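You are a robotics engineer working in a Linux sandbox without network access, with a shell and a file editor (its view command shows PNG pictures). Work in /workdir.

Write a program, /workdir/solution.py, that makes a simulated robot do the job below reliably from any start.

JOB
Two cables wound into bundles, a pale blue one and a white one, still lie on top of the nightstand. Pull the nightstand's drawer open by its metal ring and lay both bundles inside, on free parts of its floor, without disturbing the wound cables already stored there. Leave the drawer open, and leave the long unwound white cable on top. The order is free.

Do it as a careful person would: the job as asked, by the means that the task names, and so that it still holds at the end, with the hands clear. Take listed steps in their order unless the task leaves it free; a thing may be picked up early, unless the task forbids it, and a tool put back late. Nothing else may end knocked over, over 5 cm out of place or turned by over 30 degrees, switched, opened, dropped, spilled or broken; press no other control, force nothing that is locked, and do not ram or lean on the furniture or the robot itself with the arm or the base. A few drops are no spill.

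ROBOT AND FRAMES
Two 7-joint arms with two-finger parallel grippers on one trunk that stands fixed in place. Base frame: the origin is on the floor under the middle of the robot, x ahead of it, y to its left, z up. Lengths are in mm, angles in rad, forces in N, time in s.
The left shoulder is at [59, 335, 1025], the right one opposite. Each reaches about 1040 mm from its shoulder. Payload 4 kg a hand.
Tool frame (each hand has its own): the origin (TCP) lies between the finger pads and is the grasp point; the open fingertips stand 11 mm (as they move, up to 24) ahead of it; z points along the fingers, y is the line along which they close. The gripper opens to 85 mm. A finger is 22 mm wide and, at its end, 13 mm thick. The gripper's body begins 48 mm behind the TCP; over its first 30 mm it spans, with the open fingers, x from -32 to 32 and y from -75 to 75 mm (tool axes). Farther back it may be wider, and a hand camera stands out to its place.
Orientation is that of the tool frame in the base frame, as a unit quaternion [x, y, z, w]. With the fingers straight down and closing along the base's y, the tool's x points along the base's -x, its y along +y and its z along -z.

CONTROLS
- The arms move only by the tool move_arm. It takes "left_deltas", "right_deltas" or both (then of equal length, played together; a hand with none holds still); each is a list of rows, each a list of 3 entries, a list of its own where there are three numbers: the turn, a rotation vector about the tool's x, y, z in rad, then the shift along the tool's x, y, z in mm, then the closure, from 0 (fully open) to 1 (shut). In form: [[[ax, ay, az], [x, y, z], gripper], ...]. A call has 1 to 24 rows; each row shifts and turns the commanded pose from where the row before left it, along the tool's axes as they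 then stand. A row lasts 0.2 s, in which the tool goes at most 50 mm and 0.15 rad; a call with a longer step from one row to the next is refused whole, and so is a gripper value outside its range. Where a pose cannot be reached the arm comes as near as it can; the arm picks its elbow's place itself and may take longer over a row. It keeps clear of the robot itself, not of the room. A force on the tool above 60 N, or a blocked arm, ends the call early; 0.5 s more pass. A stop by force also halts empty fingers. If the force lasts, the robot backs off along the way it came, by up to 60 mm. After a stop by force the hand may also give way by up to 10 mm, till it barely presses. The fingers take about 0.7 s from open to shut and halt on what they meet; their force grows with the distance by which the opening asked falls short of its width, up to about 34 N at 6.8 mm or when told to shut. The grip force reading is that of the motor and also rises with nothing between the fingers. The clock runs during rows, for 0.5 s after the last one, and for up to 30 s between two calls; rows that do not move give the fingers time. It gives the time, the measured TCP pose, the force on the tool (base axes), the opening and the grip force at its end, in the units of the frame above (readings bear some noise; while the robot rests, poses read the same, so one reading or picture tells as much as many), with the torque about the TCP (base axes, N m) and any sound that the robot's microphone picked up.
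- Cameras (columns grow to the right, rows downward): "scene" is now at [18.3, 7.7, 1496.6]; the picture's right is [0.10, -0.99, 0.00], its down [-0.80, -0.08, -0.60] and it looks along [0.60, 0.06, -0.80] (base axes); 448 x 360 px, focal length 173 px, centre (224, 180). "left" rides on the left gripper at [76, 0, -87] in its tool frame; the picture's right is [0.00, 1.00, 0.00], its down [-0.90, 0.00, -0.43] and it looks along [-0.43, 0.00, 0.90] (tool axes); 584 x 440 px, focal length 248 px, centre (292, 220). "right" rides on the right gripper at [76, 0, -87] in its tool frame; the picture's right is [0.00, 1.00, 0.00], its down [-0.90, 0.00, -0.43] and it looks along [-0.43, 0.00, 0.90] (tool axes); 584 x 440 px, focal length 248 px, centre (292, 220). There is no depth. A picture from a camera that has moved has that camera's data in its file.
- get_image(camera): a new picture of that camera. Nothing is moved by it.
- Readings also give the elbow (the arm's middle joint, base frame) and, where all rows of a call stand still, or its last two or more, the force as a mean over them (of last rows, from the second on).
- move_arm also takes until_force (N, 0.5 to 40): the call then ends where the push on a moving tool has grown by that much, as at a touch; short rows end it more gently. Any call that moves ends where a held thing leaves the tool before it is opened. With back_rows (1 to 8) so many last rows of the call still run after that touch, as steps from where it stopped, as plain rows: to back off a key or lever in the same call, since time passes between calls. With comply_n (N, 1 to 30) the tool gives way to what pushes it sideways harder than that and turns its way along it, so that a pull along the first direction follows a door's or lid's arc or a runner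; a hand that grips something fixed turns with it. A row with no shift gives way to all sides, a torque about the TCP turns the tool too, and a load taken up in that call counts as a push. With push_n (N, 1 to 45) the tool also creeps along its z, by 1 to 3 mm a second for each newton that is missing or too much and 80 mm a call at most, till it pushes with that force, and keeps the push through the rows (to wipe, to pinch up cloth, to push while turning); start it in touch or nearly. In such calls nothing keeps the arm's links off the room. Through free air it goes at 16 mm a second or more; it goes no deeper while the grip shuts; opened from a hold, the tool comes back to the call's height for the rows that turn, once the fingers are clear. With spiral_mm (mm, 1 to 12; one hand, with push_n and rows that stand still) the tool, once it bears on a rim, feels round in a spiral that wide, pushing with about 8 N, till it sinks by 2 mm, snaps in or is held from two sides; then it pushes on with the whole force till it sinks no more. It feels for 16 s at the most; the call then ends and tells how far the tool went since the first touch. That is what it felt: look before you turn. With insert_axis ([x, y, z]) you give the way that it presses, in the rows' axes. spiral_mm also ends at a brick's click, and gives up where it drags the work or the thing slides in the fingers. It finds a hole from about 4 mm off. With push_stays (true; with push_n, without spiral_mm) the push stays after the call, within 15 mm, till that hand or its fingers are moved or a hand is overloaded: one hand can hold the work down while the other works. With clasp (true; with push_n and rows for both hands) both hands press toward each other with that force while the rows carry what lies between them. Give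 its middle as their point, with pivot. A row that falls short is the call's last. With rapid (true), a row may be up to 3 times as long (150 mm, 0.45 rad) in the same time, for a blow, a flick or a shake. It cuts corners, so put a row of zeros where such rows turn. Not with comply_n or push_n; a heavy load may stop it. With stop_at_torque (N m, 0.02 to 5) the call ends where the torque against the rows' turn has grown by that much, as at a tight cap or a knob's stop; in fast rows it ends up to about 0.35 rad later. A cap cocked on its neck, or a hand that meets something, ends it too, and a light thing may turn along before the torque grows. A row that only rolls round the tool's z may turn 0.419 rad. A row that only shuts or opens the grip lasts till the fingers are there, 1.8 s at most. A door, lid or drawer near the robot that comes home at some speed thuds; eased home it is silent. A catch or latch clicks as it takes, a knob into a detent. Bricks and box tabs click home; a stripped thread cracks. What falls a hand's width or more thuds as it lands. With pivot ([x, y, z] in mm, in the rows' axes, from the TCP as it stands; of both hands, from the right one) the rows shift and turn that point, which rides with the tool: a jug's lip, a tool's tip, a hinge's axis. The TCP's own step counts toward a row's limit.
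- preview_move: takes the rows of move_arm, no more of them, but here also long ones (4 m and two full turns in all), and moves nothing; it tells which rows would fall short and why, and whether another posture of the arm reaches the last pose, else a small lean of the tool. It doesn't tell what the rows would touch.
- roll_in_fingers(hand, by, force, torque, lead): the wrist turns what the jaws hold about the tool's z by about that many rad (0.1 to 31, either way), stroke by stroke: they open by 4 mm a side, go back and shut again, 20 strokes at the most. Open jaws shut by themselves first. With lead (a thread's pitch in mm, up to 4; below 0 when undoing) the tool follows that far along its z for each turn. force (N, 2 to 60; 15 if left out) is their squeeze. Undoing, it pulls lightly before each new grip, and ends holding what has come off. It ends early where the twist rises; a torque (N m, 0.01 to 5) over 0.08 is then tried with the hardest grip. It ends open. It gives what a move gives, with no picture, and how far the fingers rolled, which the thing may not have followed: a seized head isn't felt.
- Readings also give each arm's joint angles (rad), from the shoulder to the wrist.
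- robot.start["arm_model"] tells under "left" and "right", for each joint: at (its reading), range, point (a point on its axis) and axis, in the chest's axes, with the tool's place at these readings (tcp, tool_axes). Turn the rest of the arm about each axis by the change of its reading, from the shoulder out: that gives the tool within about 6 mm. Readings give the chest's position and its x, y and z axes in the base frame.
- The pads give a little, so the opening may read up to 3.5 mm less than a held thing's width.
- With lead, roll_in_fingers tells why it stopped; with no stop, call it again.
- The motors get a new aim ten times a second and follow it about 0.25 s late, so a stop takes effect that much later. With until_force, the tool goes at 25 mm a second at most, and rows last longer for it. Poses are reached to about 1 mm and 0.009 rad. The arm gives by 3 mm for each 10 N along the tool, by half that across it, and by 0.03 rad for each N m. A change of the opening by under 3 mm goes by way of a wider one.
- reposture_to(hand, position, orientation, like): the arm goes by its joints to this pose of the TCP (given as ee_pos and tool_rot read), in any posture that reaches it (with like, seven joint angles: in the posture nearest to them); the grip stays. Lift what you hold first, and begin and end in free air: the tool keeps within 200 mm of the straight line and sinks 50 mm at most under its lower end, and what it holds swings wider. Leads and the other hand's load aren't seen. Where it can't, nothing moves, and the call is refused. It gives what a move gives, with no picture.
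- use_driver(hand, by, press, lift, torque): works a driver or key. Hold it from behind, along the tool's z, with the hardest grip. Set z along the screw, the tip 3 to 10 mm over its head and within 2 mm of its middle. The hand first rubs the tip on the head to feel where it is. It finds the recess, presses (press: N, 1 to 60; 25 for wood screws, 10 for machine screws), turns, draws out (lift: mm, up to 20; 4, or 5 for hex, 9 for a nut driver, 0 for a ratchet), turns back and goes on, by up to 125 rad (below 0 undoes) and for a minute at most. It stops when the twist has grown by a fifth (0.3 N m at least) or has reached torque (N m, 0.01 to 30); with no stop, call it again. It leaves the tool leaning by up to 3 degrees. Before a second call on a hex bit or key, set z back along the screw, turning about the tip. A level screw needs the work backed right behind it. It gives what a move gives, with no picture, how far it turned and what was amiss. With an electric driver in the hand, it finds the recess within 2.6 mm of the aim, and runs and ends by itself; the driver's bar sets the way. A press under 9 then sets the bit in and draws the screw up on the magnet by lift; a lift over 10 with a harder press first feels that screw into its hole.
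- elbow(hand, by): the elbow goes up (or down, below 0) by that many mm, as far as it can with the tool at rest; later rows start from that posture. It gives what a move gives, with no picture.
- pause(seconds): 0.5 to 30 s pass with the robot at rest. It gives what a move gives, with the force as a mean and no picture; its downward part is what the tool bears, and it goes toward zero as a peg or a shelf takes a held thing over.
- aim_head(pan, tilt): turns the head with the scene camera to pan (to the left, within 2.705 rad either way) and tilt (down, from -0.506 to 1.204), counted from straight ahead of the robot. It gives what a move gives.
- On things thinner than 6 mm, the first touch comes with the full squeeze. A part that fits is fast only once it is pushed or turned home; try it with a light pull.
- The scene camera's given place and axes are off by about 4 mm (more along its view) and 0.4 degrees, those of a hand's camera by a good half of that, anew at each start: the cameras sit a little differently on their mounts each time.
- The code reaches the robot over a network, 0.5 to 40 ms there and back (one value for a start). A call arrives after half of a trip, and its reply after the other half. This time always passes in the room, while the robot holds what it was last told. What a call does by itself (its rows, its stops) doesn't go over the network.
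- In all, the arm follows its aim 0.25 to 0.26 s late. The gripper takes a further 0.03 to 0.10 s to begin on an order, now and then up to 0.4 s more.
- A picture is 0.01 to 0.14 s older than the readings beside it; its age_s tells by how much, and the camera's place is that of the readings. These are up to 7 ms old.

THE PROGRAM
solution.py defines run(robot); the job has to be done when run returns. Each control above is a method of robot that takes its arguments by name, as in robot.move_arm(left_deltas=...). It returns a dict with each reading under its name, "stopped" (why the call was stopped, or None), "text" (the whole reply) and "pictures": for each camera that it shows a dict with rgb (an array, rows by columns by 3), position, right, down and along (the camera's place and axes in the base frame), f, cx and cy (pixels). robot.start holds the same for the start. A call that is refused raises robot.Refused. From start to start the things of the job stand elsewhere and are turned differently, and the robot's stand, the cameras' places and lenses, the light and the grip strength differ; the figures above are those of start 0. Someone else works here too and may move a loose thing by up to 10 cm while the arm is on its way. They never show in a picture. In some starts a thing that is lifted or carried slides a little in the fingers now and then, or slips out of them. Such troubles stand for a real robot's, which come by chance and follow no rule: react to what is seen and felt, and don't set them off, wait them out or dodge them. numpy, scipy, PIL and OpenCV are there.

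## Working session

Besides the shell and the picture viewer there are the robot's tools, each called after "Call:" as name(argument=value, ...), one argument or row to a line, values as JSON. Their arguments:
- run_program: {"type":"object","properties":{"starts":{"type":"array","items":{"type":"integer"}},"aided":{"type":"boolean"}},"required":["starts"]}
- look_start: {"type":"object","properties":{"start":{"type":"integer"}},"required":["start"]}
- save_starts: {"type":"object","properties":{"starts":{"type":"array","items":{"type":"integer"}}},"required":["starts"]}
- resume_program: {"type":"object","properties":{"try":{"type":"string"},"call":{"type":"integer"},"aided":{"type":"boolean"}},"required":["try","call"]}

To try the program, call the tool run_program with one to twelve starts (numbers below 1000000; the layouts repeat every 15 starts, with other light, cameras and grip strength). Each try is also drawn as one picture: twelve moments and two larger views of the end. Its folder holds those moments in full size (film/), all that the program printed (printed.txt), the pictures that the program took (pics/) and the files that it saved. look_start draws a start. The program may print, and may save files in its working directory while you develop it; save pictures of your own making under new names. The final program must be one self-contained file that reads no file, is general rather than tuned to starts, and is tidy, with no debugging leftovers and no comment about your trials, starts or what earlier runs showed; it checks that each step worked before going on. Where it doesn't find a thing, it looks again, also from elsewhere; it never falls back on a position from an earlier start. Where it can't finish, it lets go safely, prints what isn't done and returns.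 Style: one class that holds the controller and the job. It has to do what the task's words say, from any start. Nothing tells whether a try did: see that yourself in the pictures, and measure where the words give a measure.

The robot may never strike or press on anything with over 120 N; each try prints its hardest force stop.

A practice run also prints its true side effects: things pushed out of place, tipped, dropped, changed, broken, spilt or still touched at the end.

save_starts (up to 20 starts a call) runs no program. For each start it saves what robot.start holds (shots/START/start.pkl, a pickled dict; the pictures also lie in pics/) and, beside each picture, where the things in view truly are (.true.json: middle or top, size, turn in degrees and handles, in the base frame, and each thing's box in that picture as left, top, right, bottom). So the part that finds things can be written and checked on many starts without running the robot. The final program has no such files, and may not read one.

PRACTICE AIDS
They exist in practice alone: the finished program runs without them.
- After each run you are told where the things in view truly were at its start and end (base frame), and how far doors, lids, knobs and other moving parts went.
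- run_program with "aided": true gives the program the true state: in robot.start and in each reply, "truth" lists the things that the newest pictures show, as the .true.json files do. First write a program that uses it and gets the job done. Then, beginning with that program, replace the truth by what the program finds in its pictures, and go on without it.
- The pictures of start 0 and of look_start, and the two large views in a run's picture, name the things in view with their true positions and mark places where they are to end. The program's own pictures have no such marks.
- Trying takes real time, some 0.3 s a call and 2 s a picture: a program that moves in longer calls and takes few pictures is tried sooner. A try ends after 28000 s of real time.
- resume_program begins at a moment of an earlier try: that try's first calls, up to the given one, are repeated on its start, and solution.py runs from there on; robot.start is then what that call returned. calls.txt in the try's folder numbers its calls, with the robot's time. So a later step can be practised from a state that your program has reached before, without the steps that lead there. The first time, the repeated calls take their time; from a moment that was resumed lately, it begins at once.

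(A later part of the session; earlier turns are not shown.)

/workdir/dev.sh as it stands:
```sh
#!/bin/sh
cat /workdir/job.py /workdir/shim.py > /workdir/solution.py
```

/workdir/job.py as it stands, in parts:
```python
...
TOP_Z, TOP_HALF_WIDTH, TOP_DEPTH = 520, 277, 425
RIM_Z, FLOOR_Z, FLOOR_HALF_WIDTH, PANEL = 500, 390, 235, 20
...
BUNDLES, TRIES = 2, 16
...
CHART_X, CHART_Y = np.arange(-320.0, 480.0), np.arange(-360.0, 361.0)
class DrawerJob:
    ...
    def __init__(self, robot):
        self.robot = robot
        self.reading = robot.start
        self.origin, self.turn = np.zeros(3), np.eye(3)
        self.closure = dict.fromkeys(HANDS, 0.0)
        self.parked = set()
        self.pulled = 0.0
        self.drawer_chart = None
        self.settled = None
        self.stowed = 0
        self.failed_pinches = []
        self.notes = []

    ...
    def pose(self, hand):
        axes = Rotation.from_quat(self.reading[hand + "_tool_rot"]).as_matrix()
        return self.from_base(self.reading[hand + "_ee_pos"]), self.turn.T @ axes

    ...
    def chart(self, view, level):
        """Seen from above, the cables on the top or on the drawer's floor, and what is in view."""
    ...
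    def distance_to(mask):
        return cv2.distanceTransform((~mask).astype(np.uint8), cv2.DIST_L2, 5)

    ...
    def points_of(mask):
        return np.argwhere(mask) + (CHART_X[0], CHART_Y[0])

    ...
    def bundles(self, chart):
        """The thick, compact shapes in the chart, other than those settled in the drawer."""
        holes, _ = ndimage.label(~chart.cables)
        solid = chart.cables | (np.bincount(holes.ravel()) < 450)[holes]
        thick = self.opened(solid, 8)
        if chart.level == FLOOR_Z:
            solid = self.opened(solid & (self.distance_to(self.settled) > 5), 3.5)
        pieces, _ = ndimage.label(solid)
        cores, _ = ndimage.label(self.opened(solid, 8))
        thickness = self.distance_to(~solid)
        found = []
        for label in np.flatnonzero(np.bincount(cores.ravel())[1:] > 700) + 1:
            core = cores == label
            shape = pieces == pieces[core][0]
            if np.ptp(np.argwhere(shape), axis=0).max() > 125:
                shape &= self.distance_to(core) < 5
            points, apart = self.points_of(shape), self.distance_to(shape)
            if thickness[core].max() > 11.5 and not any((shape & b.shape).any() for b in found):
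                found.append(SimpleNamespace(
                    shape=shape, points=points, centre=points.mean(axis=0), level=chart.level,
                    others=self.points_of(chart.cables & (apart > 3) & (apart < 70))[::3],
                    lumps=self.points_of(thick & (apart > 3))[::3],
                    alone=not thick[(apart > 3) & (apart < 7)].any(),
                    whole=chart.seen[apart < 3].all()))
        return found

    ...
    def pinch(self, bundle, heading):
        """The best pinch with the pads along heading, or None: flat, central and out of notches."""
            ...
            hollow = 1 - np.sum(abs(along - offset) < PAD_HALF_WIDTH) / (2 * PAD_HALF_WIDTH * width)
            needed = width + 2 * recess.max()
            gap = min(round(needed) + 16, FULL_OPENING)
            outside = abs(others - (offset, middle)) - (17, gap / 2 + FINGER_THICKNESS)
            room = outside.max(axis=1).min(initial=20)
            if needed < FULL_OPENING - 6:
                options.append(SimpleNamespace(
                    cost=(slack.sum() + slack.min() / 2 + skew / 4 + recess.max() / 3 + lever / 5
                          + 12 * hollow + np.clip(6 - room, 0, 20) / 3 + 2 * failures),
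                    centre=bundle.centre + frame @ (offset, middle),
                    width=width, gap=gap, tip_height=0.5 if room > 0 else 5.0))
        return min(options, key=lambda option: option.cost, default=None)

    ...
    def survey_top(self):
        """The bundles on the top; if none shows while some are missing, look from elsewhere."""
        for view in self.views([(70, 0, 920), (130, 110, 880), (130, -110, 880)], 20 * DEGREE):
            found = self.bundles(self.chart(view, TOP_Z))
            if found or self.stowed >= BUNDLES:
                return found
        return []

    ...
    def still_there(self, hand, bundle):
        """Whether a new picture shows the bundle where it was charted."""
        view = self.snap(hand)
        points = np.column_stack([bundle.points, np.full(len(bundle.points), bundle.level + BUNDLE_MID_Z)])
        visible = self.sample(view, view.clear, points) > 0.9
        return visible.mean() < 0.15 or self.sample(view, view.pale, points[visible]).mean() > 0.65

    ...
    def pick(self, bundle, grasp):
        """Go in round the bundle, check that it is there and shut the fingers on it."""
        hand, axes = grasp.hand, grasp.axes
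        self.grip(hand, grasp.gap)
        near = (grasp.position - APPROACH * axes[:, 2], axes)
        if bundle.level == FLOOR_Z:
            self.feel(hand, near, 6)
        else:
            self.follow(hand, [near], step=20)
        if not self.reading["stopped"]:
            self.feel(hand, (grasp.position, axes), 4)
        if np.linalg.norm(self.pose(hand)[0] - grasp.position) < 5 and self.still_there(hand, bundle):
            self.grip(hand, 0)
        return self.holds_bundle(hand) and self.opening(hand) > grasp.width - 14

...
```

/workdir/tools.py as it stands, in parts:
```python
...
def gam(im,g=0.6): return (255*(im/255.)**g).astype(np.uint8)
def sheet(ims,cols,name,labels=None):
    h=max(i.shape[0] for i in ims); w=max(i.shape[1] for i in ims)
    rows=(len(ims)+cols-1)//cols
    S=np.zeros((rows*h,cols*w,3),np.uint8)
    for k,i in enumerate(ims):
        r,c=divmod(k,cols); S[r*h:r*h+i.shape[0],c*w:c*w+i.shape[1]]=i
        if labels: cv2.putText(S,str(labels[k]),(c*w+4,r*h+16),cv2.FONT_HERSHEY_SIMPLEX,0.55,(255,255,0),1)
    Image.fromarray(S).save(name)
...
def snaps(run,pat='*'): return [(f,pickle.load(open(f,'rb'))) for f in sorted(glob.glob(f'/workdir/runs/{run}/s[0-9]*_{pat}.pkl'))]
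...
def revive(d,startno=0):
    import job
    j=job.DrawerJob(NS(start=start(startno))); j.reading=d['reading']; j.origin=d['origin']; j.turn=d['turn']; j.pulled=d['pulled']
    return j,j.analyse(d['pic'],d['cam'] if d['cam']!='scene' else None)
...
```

View /workdir/v/a.png

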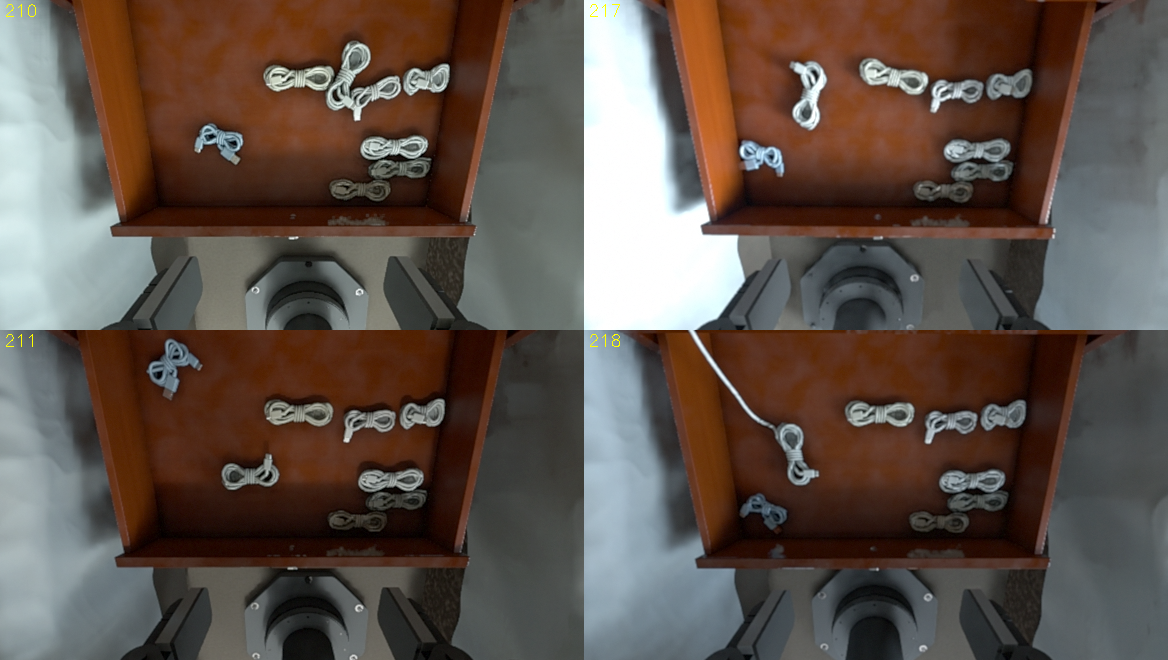

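```bash
cd /workdir && python - <<'E'
from tools import *
ims=[];lab=[]
S=snaps('024_start217'); i=[k for k,(f,d) in enumerate(S) if 'still_there' in f][1]
T=snaps('024_start218'); j=[k for k,(f,d) in enumerate(T) if 'still_there' in f]
for f,d in S[i-2:i+1]+T[j[0]+3:j[0]+5]+T[j[-1]-2:j[-1]+1]:
    ims.append(cv2.resize(gam(d['pic']['rgb'],.75),None,fx=.62,fy=.62,interpolation=cv2.INTER_AREA)); lab.append(f[-30:].split('start')[-1][:-4])
sheet(ims,4,'v/a.png',lab)
E
grep -A14 "STAGE drop" runs/024_start218/log.txt | head -0; awk '/STAGE drop/{c++} c==1' runs/024_start218/log.txt | grep -v "follow.*True\|PARK" | cut -c1-150 | head -24
```

```text
[94.6] STAGE drop at [-45. 132. 577.] 0.0
[96.1] grip 85 85.3 0.1 
[103.5] BUNDLES [(520, [763.0, -57.0], 3486, True, True)]
[103.5] BUNDLES [(390, [453.0, 181.0], 2684, True, True)]
[124.5] BUNDLES [(390, [459.0, 187.0], 2584, True, True)]
[134.8] BUNDLES [(520, [763.0, -57.0], 3513, True, True)]
[134.8] BUNDLES [(390, [453.0, 181.0], 2684, True, True)]
[153.5] BUNDLES [(390, [458.0, 187.0], 2597, True, True)]
[164.3] BUNDLES [(520, [763.0, -57.0], 3510, True, True)]
[164.3] BUNDLES [(390, [453.0, 181.0], 2684, True, True)]
[184.4] BUNDLES [(390, [459.0, 187.0], 2612, True, True)]
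[195.1] BUNDLES [(520, [762.0, -57.0], 3497, True, True)]
[195.1] BUNDLES [(390, [453.0, 181.0], 2684, True, True)]
[215.1] BUNDLES [(390, [458.0, 188.0], 2545, True, True)]
[226.7] BUNDLES [(520, [763.0, -56.0], 3531, True, True)]
[226.7] STAGE move [-24.  61.] looks 2
[229.8] BUNDLES [(520, [762.0, -56.0], 3367, True, True)]
[232.8] PICK left [ 64.  11. 550.] head 0 tilt 12 roll 0 gap 54 cost 7.2
[233.9] grip 54 54.2 0.0 
[237.8] THERE False
[238.6] grip 54 54.2 0.0 
[246.3] BUNDLES [(520, [763.0, -57.0], 3516, True, True)]
[255.5] BUNDLES [(520, [763.0, -52.0], 3274, True, True)]
[258.3] PICK right [ 90. -48. 547.] head 0 tilt 13 roll -4 gap 53 cost 9.7
```

View /workdir/v/a.png

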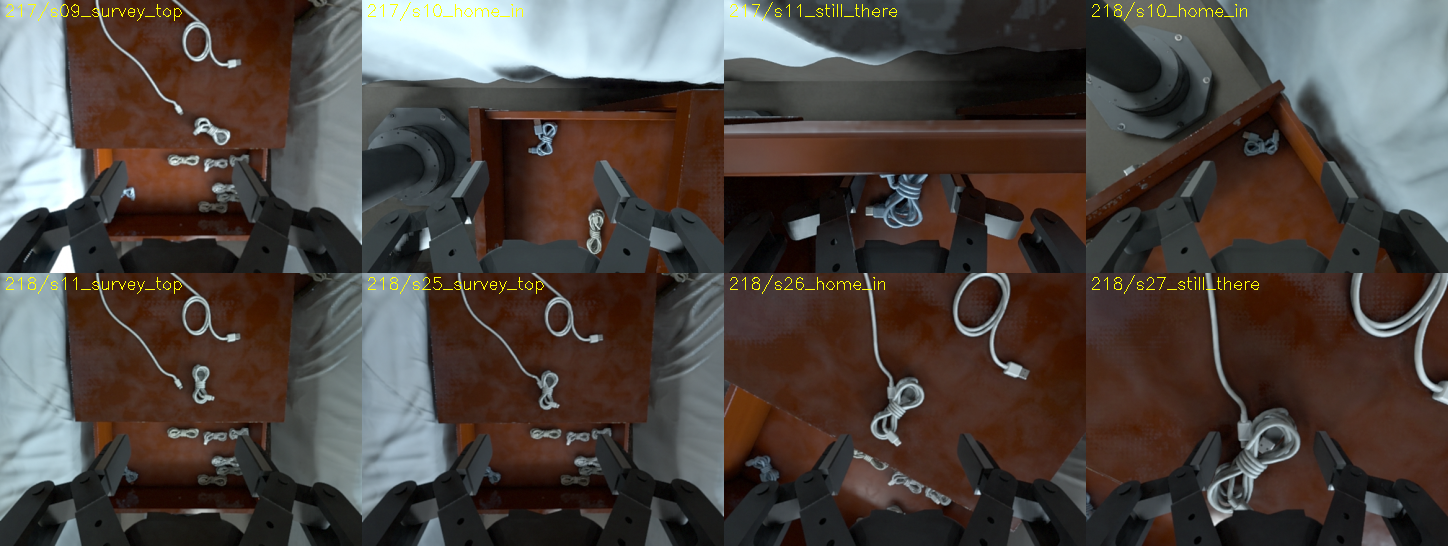

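```bash
cd /workdir && python - <<'E'
s=open('job.py').read()
def rep(a,b):
    global s
    assert s.count(a)==1,(a,s.count(a)); s=s.replace(a,b)
rep('''        self.settled = None
        self.stowed = 0
''','''        self.settled = None
        self.long_cable = None
        self.stowed = 0
''')
rep('''                    others=self.points_of(chart.cables & (apart > 3) & (apart < 70))[::3],
''','''                    others=self.points_of(np.where(apart > 3, chart.cables, merged) & (apart < 70))[::3],
''')
rep('''        thickness = self.distance_to(~solid)
        found = []
''','''        thickness = self.distance_to(~solid)
        merged = self.long_cable if chart.level == TOP_Z and self.long_cable is not None else False
        found = []
''')
rep('''            found = self.bundles(self.chart(view, TOP_Z))
            if found or self.stowed >= BUNDLES:
''','''            chart = self.chart(view, TOP_Z)
            found = self.bundles(chart)
            if self.long_cable is None:
                wound = np.any([chart.cables & False] + [bundle.shape for bundle in found], axis=0)
                self.long_cable = chart.cables & (self.distance_to(wound) > 12)
            if found or self.stowed >= BUNDLES:
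''')
rep('''        if np.linalg.norm(self.pose(hand)[0] - grasp.position) < 5 and self.still_there(hand, bundle):
''','''        arrived = np.linalg.norm(self.pose(hand)[0] - grasp.position) < 5
        if arrived and (bundle.level == FLOOR_Z or self.still_there(hand, bundle)):
''')
open('job.py','w').write(s)
E
python - <<'E'
import sys; sys.path.insert(0,'/workdir')
from tools import *
import job
T=snaps('024_start218')
first=[d for f,d in T if 'survey_top' in f][0]; last=[d for f,d in T if 'home_in' in f][-1]
j,v=revive(first,8); c=j.chart(v,520); B=j.bundles(c)
wound=np.any([b.shape for b in B],axis=0); mem=c.cables&(j.distance_to(wound)>12)
for m in (None,mem):
    j,v=revive(last,8); j.long_cable=m; b=j.bundles(j.chart(v,520))[0]
    P=sorted([(p.cost,round(np.degrees(h)),(p.centre-b.centre).round(),round(p.width),p.tip_height) for h in np.arange(36)*5*job.DEGREE for p in [j.pinch(b,h)] if p],key=lambda t:t[0])
    print(b.centre.round(), [(round(t[0],1),)+t[1:] for t in P[:5]])
print((j.points_of(mem&(j.distance_to(b.shape)<=3)).mean(0)-b.centre).round(), (mem&(j.distance_to(b.shape)<=3)).sum())
E
```

```text
[ 83. -10.] [(np.float64(9.5), 30, array([20., -3.]), 51, 0.5), (np.float64(9.9), 175, array([-6.,  2.]), 30, 0.5), (np.float64(10.0), 25, array([19., -3.]), 51, 0.5), (np.float64(10.2), 35, array([21., -3.]), 50, 0.5), (np.float64(11.5), 20, array([18., -3.]), 52, 0.5)]
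[ 83. -10.] [(np.float64(14.5), 10, array([-17.,   4.]), 36, 0.5), (np.float64(16.1), 175, array([-6.,  2.]), 30, 5.0), (np.float64(16.1), 5, array([-14.,   4.]), 35, 5.0), (np.float64(16.2), 30, array([20., -3.]), 51, 5.0), (np.float64(16.6), 25, array([19., -3.]), 51, 5.0)]
[15. 17.] 451
```

```bash
cd /workdir && python - <<'E'
s=open('job.py').read()
def rep(a,b):
    global s
    assert s.count(a)==1,(a,s.count(a)); s=s.replace(a,b)
rep('''            if self.long_cable is None:
                wound = np.any([chart.cables & False] + [bundle.shape for bundle in found], axis=0)
                self.long_cable = chart.cables & (self.distance_to(wound) > 12)
''','''            if len(found) == BUNDLES and not self.long_cable.any():
                self.long_cable = chart.cables & (self.distance_to(found[0].shape | found[1].shape) > 12)
''')
rep("        self.long_cable = None\n","        self.long_cable = np.zeros((len(CHART_X), len(CHART_Y)), bool)\n")
rep("        merged = self.long_cable if chart.level == TOP_Z and self.long_cable is not None else False\n",
    "        merged = self.long_cable & (chart.level == TOP_Z)\n")
rep("np.clip(6 - room, 0, 20) / 3","np.clip(6 - room, 0, 20) / 2")
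open('job.py','w').write(s)
E
./dev.sh && python -c "import solution"
```

```text
(no output)
```

Call:
run_program(
  starts=[300,301,302,303,304,305,306,307,308,309,310,311],
)

```text
start 300: the program ran to its end; ended at 146 s after 77 calls; force stops 0; side effects: none; picture: runs/025_start300/film.png
truly, at the start (base frame, mm): nightstand drawer middle [950.0, 50.0, 419.0], slid to 0.0 (shut 0.0, open 300.0); wound cable middle [833.0, 158.0, 529.0], turned -129.0 degrees; wound cable middle [853.0, -48.0, 534.0], turned 176.0 degrees; nightstand drawer ring middle [758.0, 50.0, 435.0], turned to 0.0 degrees (shut 0.0, open 100.0); handset middle [614.0, -527.0, 606.0], turned -90.0 degrees; small plug middle [868.0, 53.0, 523.0], turned 123.0 degrees
truly, at the end (base frame, mm): nightstand drawer middle [667.0, 50.0, 419.0], slid to 283.1 (shut 0.0, open 300.0); wound cable middle [630.0, 161.0, 399.0], turned -125.0 degrees; nightstand drawer top [647.0, 50.0, 390.0], turned -90.0 degrees; wound cable middle [590.0, 51.0, 404.0], turned -79.0 degrees; handset middle [614.0, -527.0, 606.0], turned -90.0 degrees; star key middle [573.0, -584.0, 585.0], slid to -0.0 (shut 0.0, open 2.0); handset cord middle [372.0, -583.0, 559.0]; seven key middle [597.0, -584.0, 585.0], slid to -0.0 (shut 0.0, open 2.0); zero key middle [573.0, -606.0, 585.0], slid to -0.0 (shut 0.0, open 2.0); four key middle [621.0, -584.0, 585.0], slid to -0.0 (shut 0.0, open 2.0); eight key middle [597.0, -606.0, 585.0], slid to -0.0 (shut 0.0, open 2.0); telephone middle [615.0, -575.0, 571.0], turned -90.0 degrees; hash key middle [573.0, -628.0, 585.0], slid to -0.0 (shut 0.0, open 2.0); one key middle [645.0, -584.0, 585.0], slid to -0.0 (shut 0.0, open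 2.0); five key middle [621.0, -606.0, 585.0], slid to -0.0 (shut 0.0, open 2.0); nine key middle [597.0, -628.0, 585.0], slid to -0.0 (shut 0.0, open 2.0)
truly, parts that move: nightstand drawer slides from 0 (shut) to 300 (open) mm: 0 at the start, 0 to 283.1 on the way, 283.1 at the end; nightstand drawer ring turns from 0 (shut) to 100 (open) degrees: 0 at the start, 0 to 57.3 on the way, 0 at the end; star key slides from 0 (shut) to 2 (open) mm: -0 at the start, -0 to -0 on the way, -0 at the end; seven key slides from 0 (shut) to 2 (open) mm: -0 at the start, -0 to -0 on the way, -0 at the end; zero key slides from 0 (shut) to 2 (open) mm: -0 at the start, -0 to -0 on the way, -0 at the end; four key slides from 0 (shut) to 2 (open) mm: -0 at the start, -0 to -0 on the way, -0 at the end; eight key slides from 0 (shut) to 2 (open) mm: -0 at the start, -0 to -0 on the way, -0 at the end; hash key slides from 0 (shut) to 2 (open) mm: -0 at the start, -0 to -0 on the way, -0 at the end
The drawer is open by 286 mm.
A bundle is laid in the drawer.
A bundle is laid in the drawer.
Done: both bundles lie in the open drawer.
real 194

start 301: the program ran to its end; ended at 134 s after 80 calls; force stops 0; side effects: none; picture: runs/025_start301/film.png
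truly, at the start (base frame, mm): nightstand drawer middle [900.0, 50.0, 419.0], slid to 0.0 (shut 0.0, open 300.0); wound cable middle [778.0, 248.0, 529.0], turned 92.0 degrees; wound cable middle [789.0, -46.0, 534.0], turned 65.0 degrees; handset middle [564.0, -527.0, 606.0], turned -90.0 degrees
truly, at the end (base frame, mm): nightstand drawer middle [616.0, 50.0, 419.0], slid to 284.0 (shut 0.0, open 300.0); wound cable middle [549.0, 183.0, 399.0], turned 92.0 degrees; nightstand drawer top [596.0, 50.0, 390.0], turned -90.0 degrees; wound cable middle [568.0, 54.0, 404.0], turned 95.0 degrees; handset middle [564.0, -527.0, 606.0], turned -90.0 degrees; star key middle [523.0, -584.0, 585.0], slid to -0.0 (shut 0.0, open 2.0); seven key middle [547.0, -584.0, 585.0], slid to -0.0 (shut 0.0, open 2.0); four key middle [571.0, -584.0, 585.0], slid to -0.0 (shut 0.0, open 2.0); zero key middle [523.0, -606.0, 585.0], slid to -0.0 (shut 0.0, open 2.0); telephone middle [565.0, -575.0, 571.0], turned -90.0 degrees; eight key middle [547.0, -606.0, 585.0], slid to -0.0 (shut 0.0, open 2.0); one key middle [595.0, -584.0, 585.0], slid to -0.0 (shut 0.0, open 2.0); five key middle [571.0, -606.0, 585.0], slid to -0.0 (shut 0.0, open 2.0); handset cord middle [322.0, -583.0, 559.0]; hash key middle [523.0, -628.0, 585.0], slid to -0.0 (shut 0.0, open 2.0); nine key middle [547.0, -628.0, 585.0], slid to -0.0 (shut 0.0, open 2.0)
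truly, parts that move: nightstand drawer slides from 0 (shut) to 300 (open) mm: 0 at the start, 0 to 284 on the way, 284 at the end; nightstand drawer ring turns from 0 (shut) to 100 (open) degrees: 0 at the start, 0 to 60.1 on the way, 0 at the end; room light switch turns from -4 (shut) to 4 (open) degrees: 4.5 at the start, 4.5 to 4.5 on the way, 4.5 at the end; please clean switch turns from -4 (shut) to 4 (open) degrees: -4.5 at the start, -4.5 to -4.5 on the way, -4.5 at the end; star key slides from 0 (shut) to 2 (open) mm: -0 at the start, -0 to -0 on the way, -0 at the end; seven key slides from 0 (shut) to 2 (open) mm: -0 at the start, -0 to -0 on the way, -0 at the end; four key slides from 0 (shut) to 2 (open) mm: -0 at the start, -0 to -0 on the way, -0 at the end; zero key slides from 0 (shut) to 2 (open) mm: -0 at the start, -0 to -0 on the way, -0 at the end
The drawer is open by 287 mm.
A bundle is laid in the drawer.
A bundle is laid in the drawer.
Done: both bundles lie in the open drawer.
real 191

start 302: the program ran to its end; ended at 139 s after 78 calls; force stops 0; side effects: none; picture: runs/025_start302/film.png
truly, at the start (base frame, mm): nightstand drawer middle [900.0, 0.0, 419.0], slid to 0.0 (shut 0.0, open 300.0); wound cable middle [775.0, 217.0, 529.0], turned 53.0 degrees; wound cable middle [766.0, -91.0, 534.0], turned -67.0 degrees; nightstand drawer ring middle [708.0, 0.0, 435.0], turned to 0.0 degrees (shut 0.0, open 100.0); small plug middle [818.0, 3.0, 523.0], turned 123.0 degrees; handset middle [564.0, -577.0, 606.0], turned -90.0 degrees
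truly, at the end (base frame, mm): nightstand drawer middle [618.0, 0.0, 419.0], slid to 281.4 (shut 0.0, open 300.0); wound cable middle [539.0, 121.0, 399.0], turned 39.0 degrees; nightstand drawer top [599.0, 0.0, 390.0], turned -90.0 degrees; wound cable middle [556.0, 6.0, 404.0], turned -32.0 degrees; handset middle [564.0, -577.0, 606.0], turned -90.0 degrees; star key middle [523.0, -634.0, 585.0], slid to -0.0 (shut 0.0, open 2.0); seven key middle [547.0, -634.0, 585.0], slid to -0.0 (shut 0.0, open 2.0); four key middle [571.0, -634.0, 585.0], slid to -0.0 (shut 0.0, open 2.0); telephone middle [565.0, -625.0, 571.0], turned -90.0 degrees; zero key middle [523.0, -656.0, 585.0], slid to -0.0 (shut 0.0, open 2.0); one key middle [595.0, -634.0, 585.0], slid to -0.0 (shut 0.0, open 2.0); eight key middle [547.0, -656.0, 585.0], slid to -0.0 (shut 0.0, open 2.0); handset cord middle [322.0, -633.0, 559.0]; five key middle [571.0, -656.0, 585.0], slid to -0.0 (shut 0.0, open 2.0); hash key middle [523.0, -678.0, 585.0], slid to -0.0 (shut 0.0, open 2.0); two key middle [595.0, -656.0, 585.0], slid to -0.0 (shut 0.0, open 2.0)
truly, parts that move: nightstand drawer slides from 0 (shut) to 300 (open) mm: 0 at the start, 0 to 281.4 on the way, 281.4 at the end; nightstand drawer ring turns from 0 (shut) to 100 (open) degrees: 0 at the start, 0 to 61.2 on the way, 0 at the end; room light switch turns from -4 (shut) to 4 (open) degrees: 4.5 at the start, 4.5 to 4.5 on the way, 4.5 at the end; hall light switch turns from -4 (shut) to 4 (open) degrees: 4.5 at the start, 4.5 to 4.5 on the way, 4.5 at the end; wall bed lamp switch turns from -4 (shut) to 4 (open) degrees: -4.5 at the start, -4.5 to -4.5 on the way, -4.5 at the end; window bed lamp switch turns from -4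 (shut) to 4 (open) degrees: -4.5 at the start, -4.5 to -4.5 on the way, -4.5 at the end; please clean switch turns from -4 (shut) to 4 (open) degrees: -4.5 at the start, -4.5 to -4.5 on the way, -4.5 at the end; do not disturb switch turns from -4 (shut) to 4 (open) degrees: -4.5 at the start, -4.5 to -4.5 on the way, -4.5 at the end
The drawer is open by 285 mm.
A bundle is laid in the drawer.
A bundle is laid in the drawer.
Done: both bundles lie in the open drawer.
real 195

start 303: the program ran to its end; ended at 145 s after 79 calls; force stops 0; side effects: none; picture: runs/025_start303/film.png
truly, at the start (base frame, mm): nightstand drawer middle [900.0, -50.0, 419.0], slid to 0.0 (shut 0.0, open 300.0); wound cable middle [751.0, 171.0, 529.0], turned -116.0 degrees; wound cable middle [855.0, -143.0, 534.0], turned -35.0 degrees; handset middle [564.0, -627.0, 606.0], turned -90.0 degrees; small plug middle [818.0, -47.0, 523.0], turned 123.0 degrees; nightstand drawer ring middle [708.0, -50.0, 435.0], turned to 0.0 degrees (shut 0.0, open 100.0); telephone middle [565.0, -675.0, 571.0], turned -90.0 degrees
truly, at the end (base frame, mm): nightstand drawer middle [616.0, -50.0, 419.0], slid to 283.8 (shut 0.0, open 300.0); wound cable middle [540.0, 73.0, 399.0], turned -100.0 degrees; nightstand drawer top [596.0, -50.0, 390.0], turned -90.0 degrees; wound cable middle [642.0, 57.0, 404.0], turned -17.0 degrees; handset middle [564.0, -627.0, 606.0], turned -90.0 degrees; star key middle [523.0, -684.0, 585.0], slid to -0.0 (shut 0.0, open 2.0); seven key middle [547.0, -684.0, 585.0], slid to -0.0 (shut 0.0, open 2.0); four key middle [571.0, -684.0, 585.0], slid to -0.0 (shut 0.0, open 2.0); telephone middle [565.0, -675.0, 571.0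], turned -90.0 degrees; zero key middle [523.0, -706.0, 585.0], slid to -0.0 (shut 0.0, open 2.0); one key middle [595.0, -684.0, 585.0], slid to -0.0 (shut 0.0, open 2.0); eight key middle [547.0, -706.0, 585.0], slid to -0.0 (shut 0.0, open 2.0); handset cord middle [322.0, -683.0, 559.0]
truly, parts that move: nightstand drawer slides from 0 (shut) to 300 (open) mm: 0 at the start, 0 to 283.8 on the way, 283.8 at the end; nightstand drawer ring turns from 0 (shut) to 100 (open) degrees: 0 at the start, 0 to 58.8 on the way, -0 at the end; room light switch turns from -4 (shut) to 4 (open) degrees: 4.5 at the start, 4.5 to 4.5 on the way, 4.5 at the end; hall light switch turns from -4 (shut) to 4 (open) degrees: 4.5 at the start, 4.5 to 4.5 on the way, 4.5 at the end; window bed lamp switch turns from -4 (shut) to 4 (open) degrees: -4.5 at the start, -4.5 to -4.5 on the way, -4.5 at the end; please clean switch turns from -4 (shut) to 4 (open) degrees: -4.5 at the start, -4.5 to -4.5 on the way, -4.5 at the end; do not disturb switch turns from -4 (shut) to 4 (open) degrees: -4.5 at the start, -4.5 to -4.5 on the way, -4.5 at the end; star key slides from 0 (shut) to 2 (open) mm: -0 at the start, -0 to -0 on the way, -0 at the end
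The drawer is open by 286 mm.
A bundle is laid in the drawer.
A bundle is laid in the drawer.
Done: both bundles lie in the open drawer.
real 207

start 304: the program ran to its end; ended at 143 s after 77 calls; force stops 0; side effects: none; picture: runs/025_start304/film.png
truly, at the start (base frame, mm): nightstand drawer middle [900.0, 0.0, 419.0], slid to 0.0 (shut 0.0, open 300.0); wound cable middle [772.0, 77.0, 529.0], turned -156.0 degrees; wound cable middle [834.0, -105.0, 534.0], turned -68.0 degrees; handset middle [564.0, -577.0, 606.0], turned -90.0 degrees; small plug middle [818.0, 3.0, 523.0], turned 123.0 degrees; telephone middle [565.0, -625.0, 571.0], turned -90.0 degrees
truly, at the end (base frame, mm): nightstand drawer middle [616.0, 0.0, 419.0], slid to 283.3 (shut 0.0, open 300.0); wound cable middle [570.0, 144.0, 399.0], turned -153.0 degrees; nightstand drawer top [597.0, 0.0, 390.0], turned -90.0 degrees; wound cable middle [551.0, 19.0, 404.0], turned -22.0 degrees; handset middle [564.0, -577.0, 606.0], turned -90.0 degrees; star key middle [523.0, -634.0, 585.0], slid to -0.0 (shut 0.0, open 2.0); seven key middle [547.0, -634.0, 585.0], slid to -0.0 (shut 0.0, open 2.0); four key middle [571.0, -634.0, 585.0], slid to -0.0 (shut 0.0, open 2.0); zero key middle [523.0, -656.0, 585.0], slid to -0.0 (shut 0.0, open 2.0); telephone middle [565.0, -625.0, 571.0], turned -90.0 degrees; one key middle [595.0, -634.0, 585.0], slid to -0.0 (shut 0.0, open 2.0); eight key middle [547.0, -656.0, 585.0], slid to -0.0 (shut 0.0, open 2.0); handset cord middle [322.0, -633.0, 559.0]; five key middle [571.0, -656.0, 585.0], slid to -0.0 (shut 0.0, open 2.0); hash key middle [523.0, -678.0, 585.0], slid to -0.0 (shut 0.0, open 2.0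); two key middle [595.0, -656.0, 585.0], slid to -0.0 (shut 0.0, open 2.0)
truly, parts that move: nightstand drawer slides from 0 (shut) to 300 (open) mm: 0 at the start, 0 to 283.3 on the way, 283.3 at the end; nightstand drawer ring turns from 0 (shut) to 100 (open) degrees: 0 at the start, 0 to 60.5 on the way, -0 at the end; star key slides from 0 (shut) to 2 (open) mm: -0 at the start, -0 to -0 on the way, -0 at the end; seven key slides from 0 (shut) to 2 (open) mm: -0 at the start, -0 to -0 on the way, -0 at the end; four key slides from 0 (shut) to 2 (open) mm: -0 at the start, -0 to -0 on the way, -0 at the end; zero key slides from 0 (shut) to 2 (open) mm: -0 at the start, -0 to -0 on the way, -0 at the end; one key slides from 0 (shut) to 2 (open) mm: -0 at the start, -0 to -0 on the way, -0 at the end; eight key slides from 0 (shut) to 2 (open) mm: -0 at the start, -0 to -0 on the way, -0 at the end
The drawer is open by 286 mm.
A bundle is laid in the drawer.
A bundle is laid in the drawer.
Done: both bundles lie in the open drawer.
real 200

start 305: the program ran to its end; ended at 189 s after 114 calls; force stops 0; side effects: none; picture: runs/025_start305/film.png
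truly, at the start (base frame, mm): nightstand drawer middle [900.0, 0.0, 419.0], slid to 0.0 (shut 0.0, open 300.0); wound cable middle [748.0, 122.0, 529.0], turned -63.0 degrees; wound cable middle [803.0, -93.0, 534.0], turned 78.0 degrees; handset middle [564.0, -577.0, 606.0], turned -90.0 degrees; telephone middle [565.0, -625.0, 571.0], turned -90.0 degrees; nightstand drawer ring middle [708.0, 0.0, 435.0], turned to 0.0 degrees (shut 0.0, open 100.0)
truly, at the end (base frame, mm): nightstand drawer middle [619.0, 0.0, 419.0], slid to 280.8 (shut 0.0, open 300.0); wound cable middle [528.0, 125.0, 399.0], turned -81.0 degrees; nightstand drawer top [599.0, 0.0, 390.0], turned -90.0 degrees; wound cable middle [631.0, 122.0, 404.0], turned 106.0 degrees; handset middle [564.0, -577.0, 606.0], turned -90.0 degrees; star key middle [523.0, -634.0, 585.0], slid to -0.0 (shut 0.0, open 2.0); seven key middle [547.0, -634.0, 585.0], slid to -0.0 (shut 0.0, open 2.0); four key middle [571.0, -634.0, 585.0], slid to -0.0 (shut 0.0, open 2.0); zero key middle [523.0, -656.0, 585.0], slid to -0.0 (shut 0.0, open 2.0); telephone middle [565.0, -625.0, 571.0], turned -90.0 degrees; one key middle [595.0, -634.0, 585.0], slid to -0.0 (shut 0.0, open 2.0); eight key middle [547.0, -656.0, 585.0], slid to -0.0 (shut 0.0, open 2.0); handset cord middle [322.0, -633.0, 559.0]; five key middle [571.0, -656.0, 585.0], slid to -0.0 (shut 0.0, open 2.0); hash key middle [523.0, -678.0, 585.0], slid to -0.0 (shut 0.0, open 2.0); two key middle [595.0, -656.0, 585.0], slid to -0.0 (shut 0.0, open 2.0)
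truly, parts that move: nightstand drawer slides from 0 (shut) to 300 (open) mm: 0 at the start, 0 to 280.9 on the way, 280.8 at the end; nightstand drawer ring turns from 0 (shut) to 100 (open) degrees: 0 at the start, 0 to 65.2 on the way, 0.2 at the end; room light switch turns from -4 (shut) to 4 (open) degrees: 4.5 at the start, 4.5 to 4.5 on the way, 4.5 at the end; wall bed lamp switch turns from -4 (shut) to 4 (open) degrees: -4.5 at the start, -4.5 to -4.5 on the way, -4.5 at the end; window bed lamp switch turns from -4 (shut) to 4 (open) degrees: -4.5 at the start, -4.5 to -4.5 on the way, -4.5 at the end; hall light switch turns from -4 (shut) to 4 (open) degrees: 4.5 at the start, 4.5 to 4.5 on the way, 4.5 at the end; night light switch turns from -4 (shut) to 4 (open) degrees: -4.5 at the start, -4.5 to -4.5 on the way, -4.5 at the end; please clean switch turns from -4 (shut) to 4 (open) degrees: -4.5 at the start, -4.5 to -4.5 on the way, -4.5 at the end
The drawer is open by 285 mm.
A bundle is laid in the drawer.
A bundle is laid in the drawer.
Done: both bundles lie in the open drawer.
real 292

start 306: the program ran to its end; ended at 144 s after 84 calls; force stops 0; side effects: none; picture: runs/025_start306/film.png
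truly, at the start (base frame, mm): nightstand drawer middle [850.0, 50.0, 419.0], slid to 0.0 (shut 0.0, open 300.0); wound cable middle [724.0, 252.0, 529.0], turned -85.0 degrees; wound cable middle [735.0, -47.0, 534.0], turned -143.0 degrees; small plug middle [768.0, 53.0, 523.0], turned 123.0 degrees; nightstand drawer ring middle [658.0, 50.0, 435.0], turned to 0.0 degrees (shut 0.0, open 100.0); wide plug middle [883.0, -82.0, 524.0], turned -171.0 degrees
truly, at the end (base frame, mm): nightstand drawer middle [567.0, 50.0, 419.0], slid to 282.5 (shut 0.0, open 300.0); wound cable middle [474.0, 178.0, 399.0], turned -84.0 degrees; nightstand drawer top [548.0, 50.0, 390.0], turned -90.0 degrees; wound cable middle [567.0, 166.0, 404.0], turned -125.0 degrees; handset middle [514.0, -527.0, 606.0], turned -90.0 degrees; star key middle [473.0, -584.0, 585.0], slid to -0.0 (shut 0.0, open 2.0); seven key middle [497.0, -584.0, 585.0], slid to -0.0 (shut 0.0, open 2.0); four key middle [521.0, -584.0, 585.0], slid to -0.0 (shut 0.0, open 2.0); telephone middle [515.0, -575.0, 571.0], turned -90.0 degrees; one key middle [545.0, -584.0, 585.0], slid to -0.0 (shut 0.0, open 2.0); zero key middle [473.0, -606.0, 585.0], slid to -0.0 (shut 0.0, open 2.0); eight key middle [497.0, -606.0, 585.0], slid to -0.0 (shut 0.0, open 2.0); five key middle [521.0, -606.0, 585.0], slid to -0.0 (shut 0.0, open 2.0); two key middle [545.0, -606.0, 585.0], slid to -0.0 (shut 0.0, open 2.0); hash key middle [473.0, -628.0, 585.0], slid to -0.0 (shut 0.0, open 2.0); nine key middle [497.0, -628.0, 585.0], slid to -0.0 (shut 0.0, open 2.0)
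truly, parts that move: nightstand drawer slides from 0 (shut) to 300 (open) mm: 0 at the start, 0 to 282.5 on the way, 282.5 at the end; nightstand drawer ring turns from 0 (shut) to 100 (open) degrees: 0 at the start, 0 to 54 on the way, 0.3 at the end; room light switch turns from -4 (shut) to 4 (open) degrees: 4.5 at the start, 4.5 to 4.5 on the way, 4.5 at the end; hall light switch turns from -4 (shut) to 4 (open) degrees: 4.5 at the start, 4.5 to 4.5 on the way, 4.5 at the end; please clean switch turns from -4 (shut) to 4 (open) degrees: -4.5 at the start, -4.5 to -4.5 on the way, -4.5 at the end; star key slides from 0 (shut) to 2 (open) mm: -0 at the start, -0 to -0 on the way, -0 at the end; seven key slides from 0 (shut) to 2 (open) mm: -0 at the start, -0 to -0 on the way, -0 at the end; four key slides from 0 (shut) to 2 (open) mm: -0 at the start, -0 to -0 on the way, -0 at the end
The drawer is open by 286 mm.
A bundle is laid in the drawer.
A bundle is laid in the drawer.
Done: both bundles lie in the open drawer.
real 208

start 307: the program ran to its end; ended at 138 s after 78 calls; force stops 0; side effects: none; picture: runs/025_start307/film.png
truly, at the start (base frame, mm): nightstand drawer middle [900.0, -50.0, 419.0], slid to 0.0 (shut 0.0, open 300.0); wound cable middle [740.0, 14.0, 529.0], turned -97.0 degrees; wound cable middle [761.0, -126.0, 534.0], turned -124.0 degrees; handset middle [564.0, -627.0, 606.0], turned -90.0 degrees; telephone middle [565.0, -675.0, 571.0], turned -90.0 degrees; nightstand drawer ring middle [708.0, -50.0, 435.0], turned to 0.0 degrees (shut 0.0, open 100.0)
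truly, at the end (base frame, mm): nightstand drawer middle [617.0, -50.0, 419.0], slid to 283.2 (shut 0.0, open 300.0); wound cable middle [556.0, 69.0, 399.0], turned -96.0 degrees; nightstand drawer top [597.0, -50.0, 390.0], turned -90.0 degrees; wound cable middle [553.0, -51.0, 404.0], turned -157.0 degrees; handset middle [564.0, -627.0, 606.0], turned -90.0 degrees; star key middle [523.0, -684.0, 585.0], slid to -0.0 (shut 0.0, open 2.0); seven key middle [547.0, -684.0, 585.0], slid to -0.0 (shut 0.0, open 2.0); four key middle [571.0, -684.0, 585.0], slid to -0.0 (shut 0.0, open 2.0); telephone middle [565.0, -675.0, 571.0], turned -90.0 degrees; zero key middle [523.0, -706.0, 585.0], slid to -0.0 (shut 0.0, open 2.0); one key middle [595.0, -684.0, 585.0], slid to -0.0 (shut 0.0, open 2.0); eight key middle [547.0, -706.0, 585.0], slid to -0.0 (shut 0.0, open 2.0); handset cord middle [322.0, -683.0, 559.0]; five key middle [571.0, -706.0, 585.0], slid to -0.0 (shut 0.0, open 2.0)
truly, parts that move: nightstand drawer slides from 0 (shut) to 300 (open) mm: 0 at the start, 0 to 283.2 on the way, 283.2 at the end; nightstand drawer ring turns from 0 (shut) to 100 (open) degrees: 0 at the start, 0 to 53.6 on the way, 0.3 at the end; room light switch turns from -4 (shut) to 4 (open) degrees: 4.5 at the start, 4.5 to 4.5 on the way, 4.5 at the end; hall light switch turns from -4 (shut) to 4 (open) degrees: 4.5 at the start, 4.5 to 4.5 on the way, 4.5 at the end; please clean switch turns from -4 (shut) to 4 (open) degrees: -4.5 at the start, -4.5 to -4.5 on the way, -4.5 at the end; night light switch turns from -4 (shut) to 4 (open) degrees: -4.5 at the start, -4.5 to -4.5 on the way, -4.5 at the end; do not disturb switch turns from -4 (shut) to 4 (open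) degrees: -4.5 at the start, -4.5 to -4.5 on the way, -4.5 at the end; star key slides from 0 (shut) to 2 (open) mm: -0 at the start, -0 to -0 on the way, -0 at the end
The drawer is open by 286 mm.
A bundle is laid in the drawer.
A bundle is laid in the drawer.
Done: both bundles lie in the open drawer.
real 203

start 308: the program ran to its end; ended at 144 s after 80 calls; force stops 0; side effects: none; picture: runs/025_start308/film.png
truly, at the start (base frame, mm): nightstand drawer middle [850.0, 0.0, 419.0], slid to 0.0 (shut 0.0, open 300.0); wound cable middle [707.0, 234.0, 529.0], turned -37.0 degrees; wound cable middle [767.0, -57.0, 534.0], turned -1.0 degrees; small plug middle [768.0, 3.0, 523.0], turned 123.0 degrees; nightstand drawer ring middle [658.0, 0.0, 435.0], turned to 0.0 degrees (shut 0.0, open 100.0); wide plug middle [883.0, -132.0, 524.0], turned -171.0 degrees
truly, at the end (base frame, mm): nightstand drawer middle [568.0, 0.0, 419.0], slid to 281.4 (shut 0.0, open 300.0); wound cable middle [499.0, 138.0, 399.0], turned -37.0 degrees; nightstand drawer top [549.0, 0.0, 390.0], turned -90.0 degrees; wound cable middle [598.0, 147.0, 404.0], turned 43.0 degrees; handset middle [514.0, -577.0, 606.0], turned -90.0 degrees; star key middle [473.0, -634.0, 585.0], slid to -0.0 (shut 0.0, open 2.0); seven key middle [497.0, -634.0, 585.0], slid to -0.0 (shut 0.0, open 2.0); four key middle [521.0, -634.0, 585.0], slid to -0.0 (shut 0.0, open 2.0); telephone middle [515.0, -625.0, 571.0], turned -90.0 degrees; one key middle [545.0, -634.0, 585.0], slid to -0.0 (shut 0.0, open 2.0); zero key middle [473.0, -656.0, 585.0], slid to -0.0 (shut 0.0, open 2.0); eight key middle [497.0, -656.0, 585.0], slid to -0.0 (shut 0.0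, open 2.0); five key middle [521.0, -656.0, 585.0], slid to -0.0 (shut 0.0, open 2.0); two key middle [545.0, -656.0, 585.0], slid to -0.0 (shut 0.0, open 2.0); hash key middle [473.0, -678.0, 585.0], slid to -0.0 (shut 0.0, open 2.0); nine key middle [497.0, -678.0, 585.0], slid to -0.0 (shut 0.0, open 2.0)
truly, parts that move: nightstand drawer slides from 0 (shut) to 300 (open) mm: 0 at the start, 0 to 281.4 on the way, 281.4 at the end; nightstand drawer ring turns from 0 (shut) to 100 (open) degrees: 0 at the start, 0 to 54.1 on the way, 0 at the end; room light switch turns from -4 (shut) to 4 (open) degrees: 4.5 at the start, 4.5 to 4.5 on the way, 4.5 at the end; hall light switch turns from -4 (shut) to 4 (open) degrees: 4.5 at the start, 4.5 to 4.5 on the way, 4.5 at the end; wall bed lamp switch turns from -4 (shut) to 4 (open) degrees: -4.5 at the start, -4.5 to -4.5 on the way, -4.5 at the end; please clean switch turns from -4 (shut) to 4 (open) degrees: -4.5 at the start, -4.5 to -4.5 on the way, -4.5 at the end; do not disturb switch turns from -4 (shut) to 4 (open) degrees: -4.5 at the start, -4.5 to -4.5 on the way, -4.5 at the end; star key slides from 0 (shut) to 2 (open) mm: -0 at the start, -0 to -0 on the way, -0 at the end
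The drawer is open by 285 mm.
A bundle is laid in the drawer.
A bundle is laid in the drawer.
Done: both bundles lie in the open drawer.
real 192

start 309: the program ran to its end; ended at 140 s after 79 calls; force stops 0; side effects: none; picture: runs/025_start309/film.png
truly, at the start (base frame, mm): nightstand drawer middle [850.0, -49.0, 419.0], slid to 0.0 (shut 0.0, open 300.0); wound cable middle [729.0, 65.0, 529.0], turned -112.0 degrees; wound cable middle [724.0, -151.0, 534.0], turned -69.0 degrees; nightstand drawer ring middle [658.0, -49.0, 435.0], turned to 0.0 degrees (shut 0.0, open 100.0); small plug middle [768.0, -46.0, 523.0], turned 123.0 degrees; handset middle [514.0, -627.0, 606.0], turned -90.0 degrees
truly, at the end (base frame, mm): nightstand drawer middle [565.0, -49.0, 419.0], slid to 284.8 (shut 0.0, open 300.0); wound cable middle [498.0, 77.0, 399.0], turned -98.0 degrees; nightstand drawer top [545.0, -49.0, 390.0], turned -90.0 degrees; wound cable middle [502.0, -50.0, 404.0], turned -36.0 degrees; handset middle [514.0, -627.0, 606.0], turned -90.0 degrees; star key middle [473.0, -684.0, 585.0], slid to -0.0 (shut 0.0, open 2.0); seven key middle [497.0, -684.0, 585.0], slid to -0.0 (shut 0.0, open 2.0); four key middle [521.0, -684.0, 585.0], slid to -0.0 (shut 0.0, open 2.0); telephone middle [515.0, -675.0, 571.0], turned -90.0 degrees; one key middle [545.0, -684.0, 585.0], slid to -0.0 (shut 0.0, open 2.0); zero key middle [473.0, -706.0, 585.0], slid to -0.0 (shut 0.0, open 2.0); eight key middle [497.0, -706.0, 585.0], slid to -0.0 (shut 0.0, open 2.0); five key middle [521.0, -706.0, 585.0], slid to -0.0 (shut 0.0, open 2.0); two key middle [545.0, -706.0, 585.0], slid to -0.0 (shut 0.0, open 2.0);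 hash key middle [473.0, -728.0, 585.0], slid to -0.0 (shut 0.0, open 2.0)
truly, parts that move: nightstand drawer slides from 0 (shut) to 300 (open) mm: 0 at the start, 0 to 284.8 on the way, 284.8 at the end; nightstand drawer ring turns from 0 (shut) to 100 (open) degrees: 0 at the start, 0 to 53.7 on the way, -0 at the end; hall light switch turns from -4 (shut) to 4 (open) degrees: 4.5 at the start, 4.5 to 4.5 on the way, 4.5 at the end; room light switch turns from -4 (shut) to 4 (open) degrees: 4.5 at the start, 4.5 to 4.5 on the way, 4.5 at the end; wall bed lamp switch turns from -4 (shut) to 4 (open) degrees: -4.5 at the start, -4.5 to -4.5 on the way, -4.5 at the end; please clean switch turns from -4 (shut) to 4 (open) degrees: -4.5 at the start, -4.5 to -4.5 on the way, -4.5 at the end; window bed lamp switch turns from -4 (shut) to 4 (open) degrees: -4.5 at the start, -4.5 to -4.5 on the way, -4.5 at the end; do not disturb switch turns from -4 (shut) to 4 (open) degrees: -4.5 at the start, -4.5 to -4.5 on the way, -4.5 at the end
The drawer is open by 287 mm.
A bundle is laid in the drawer.
A bundle is laid in the drawer.
Done: both bundles lie in the open drawer.
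real 194

start 310: the program ran to its end; ended at 146 s after 80 calls; force stops 0; side effects: none; picture: runs/025_start310/film.png
truly, at the start (base frame, mm): nightstand drawer middle [850.0, 0.0, 419.0], slid to 0.0 (shut 0.0, open 300.0); wound cable middle [707.0, 148.0, 529.0], turned 134.0 degrees; wound cable middle [798.0, -89.0, 534.0], turned -71.0 degrees; small plug middle [768.0, 3.0, 523.0], turned 123.0 degrees; nightstand drawer ring middle [658.0, 0.0, 435.0], turned to 0.0 degrees (shut 0.0, open 100.0)
truly, at the end (base frame, mm): nightstand drawer middle [567.0, 0.0, 419.0], slid to 282.4 (shut 0.0, open 300.0); wound cable middle [471.0, 128.0, 399.0], turned 119.0 degrees; nightstand drawer top [548.0, 0.0, 390.0], turned -90.0 degrees; wound cable middle [578.0, 149.0, 404.0], turned -69.0 degrees; handset middle [514.0, -577.0, 606.0], turned -90.0 degrees; star key middle [473.0, -634.0, 585.0], slid to -0.0 (shut 0.0, open 2.0); seven key middle [497.0, -634.0, 585.0], slid to -0.0 (shut 0.0, open 2.0); four key middle [521.0, -634.0, 585.0], slid to -0.0 (shut 0.0, open 2.0); telephone middle [515.0, -625.0, 571.0], turned -90.0 degrees; one key middle [545.0, -634.0, 585.0], slid to -0.0 (shut 0.0, open 2.0); zero key middle [473.0, -656.0, 585.0], slid to -0.0 (shut 0.0, open 2.0); eight key middle [497.0, -656.0, 585.0], slid to -0.0 (shut 0.0, open 2.0); five key middle [521.0, -656.0, 585.0], slid to -0.0 (shut 0.0, open 2.0); two key middle [545.0, -656.0, 585.0], slid to -0.0 (shut 0.0, open 2.0); hash key middle [473.0, -678.0, 585.0], slid to -0.0 (shut 0.0, open 2.0); nine key middle [497.0, -678.0, 585.0], slid to -0.0 (shut 0.0, open 2.0)
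truly, parts that move: nightstand drawer slides from 0 (shut) to 300 (open) mm: 0 at the start, 0 to 282.4 on the way, 282.4 at the end; nightstand drawer ring turns from 0 (shut) to 100 (open) degrees: 0 at the start, 0 to 57.8 on the way, -0 at the end; room light switch turns from -4 (shut) to 4 (open) degrees: 4.5 at the start, 4.5 to 4.5 on the way, 4.5 at the end; hall light switch turns from -4 (shut) to 4 (open) degrees: 4.5 at the start, 4.5 to 4.5 on the way, 4.5 at the end; please clean switch turns from -4 (shut) to 4 (open) degrees: -4.5 at the start, -4.5 to -4.5 on the way, -4.5 at the end; do not disturb switch turns from -4 (shut) to 4 (open) degrees: -4.5 at the start, -4.5 to -4.5 on the way, -4.5 at the end; star key slides from 0 (shut) to 2 (open) mm: -0 at the start, -0 to -0 on the way, -0 at the end; seven key slides from 0 (shut) to 2 (open) mm: -0 at the start, -0 to -0 on the way, -0 at the end
The drawer is open by 286 mm.
A bundle is laid in the drawer.
A bundle is laid in the drawer.
Done: both bundles lie in the open drawer.
real 210

start 311: the program ran to its end; ended at 142 s after 79 calls; force stops 0; side effects: none; picture: runs/025_start311/film.png
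truly, at the start (base frame, mm): nightstand drawer middle [850.0, 50.0, 419.0], slid to 0.0 (shut 0.0, open 300.0); wound cable middle [733.0, 281.0, 529.0], turned -152.0 degrees; wound cable middle [829.0, -5.0, 534.0], turned -3.0 degrees; small plug middle [768.0, 53.0, 523.0], turned 123.0 degrees; nightstand drawer ring middle [658.0, 50.0, 435.0], turned to 0.0 degrees (shut 0.0, open 100.0); wide plug middle [883.0, -82.0, 524.0], turned -171.0 degrees; handset middle [514.0, -527.0, 606.0], turned -90.0 degrees
truly, at the end (base frame, mm): nightstand drawer middle [566.0, 50.0, 419.0], slid to 283.3 (shut 0.0, open 300.0); wound cable middle [475.0, 180.0, 399.0], turned 117.0 degrees; nightstand drawer top [547.0, 50.0, 390.0], turned -90.0 degrees; wound cable middle [591.0, 180.0, 404.0], turned -3.0 degrees; handset middle [514.0, -527.0, 606.0], turned -90.0 degrees; star key middle [473.0, -584.0, 585.0], slid to -0.0 (shut 0.0, open 2.0); seven key middle [497.0, -584.0, 585.0], slid to -0.0 (shut 0.0, open 2.0); four key middle [521.0, -584.0, 585.0], slid to -0.0 (shut 0.0, open 2.0); telephone middle [515.0, -575.0, 571.0], turned -90.0 degrees; one key middle [545.0, -584.0, 585.0], slid to -0.0 (shut 0.0, open 2.0); zero key middle [473.0, -606.0, 585.0], slid to -0.0 (shut 0.0, open 2.0); eight key middle [497.0, -606.0, 585.0], slid to -0.0 (shut 0.0, open 2.0); five key middle [521.0, -606.0, 585.0], slid to -0.0 (shut 0.0, open 2.0); two key middle [545.0, -606.0, 585.0], slid to -0.0 (shut 0.0, open 2.0); hash key middle [473.0, -628.0, 585.0], slid to -0.0 (shut 0.0, open 2.0); nine key middle [497.0, -628.0, 585.0], slid to -0.0 (shut 0.0, open 2.0)
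truly, parts that move: nightstand drawer slides from 0 (shut) to 300 (open) mm: 0 at the start, 0 to 283.3 on the way, 283.3 at the end; nightstand drawer ring turns from 0 (shut) to 100 (open) degrees: 0 at the start, 0 to 52.4 on the way, 0.5 at the end; room light switch turns from -4 (shut) to 4 (open) degrees: 4.5 at the start, 4.5 to 4.5 on the way, 4.5 at the end; hall light switch turns from -4 (shut) to 4 (open) degrees: 4.5 at the start, 4.5 to 4.5 on the way, 4.5 at the end; please clean switch turns from -4 (shut) to 4 (open) degrees: -4.5 at the start, -4.5 to -4.5 on the way, -4.5 at the end; do not disturb switch turns from -4 (shut) to 4 (open) degrees: -4.5 at the start, -4.5 to -4.5 on the way, -4.5 at the end; star key slides from 0 (shut) to 2 (open) mm: -0 at the start, -0 to -0 on the way, -0 at the end; seven key slides from 0 (shut) to 2 (open) mm: -0 at the start, -0 to -0 on the way, -0 at the end
The drawer is open by 287 mm.
A bundle is laid in the drawer.
A bundle is laid in the drawer.
Done: both bundles lie in the open drawer.
real 201
```

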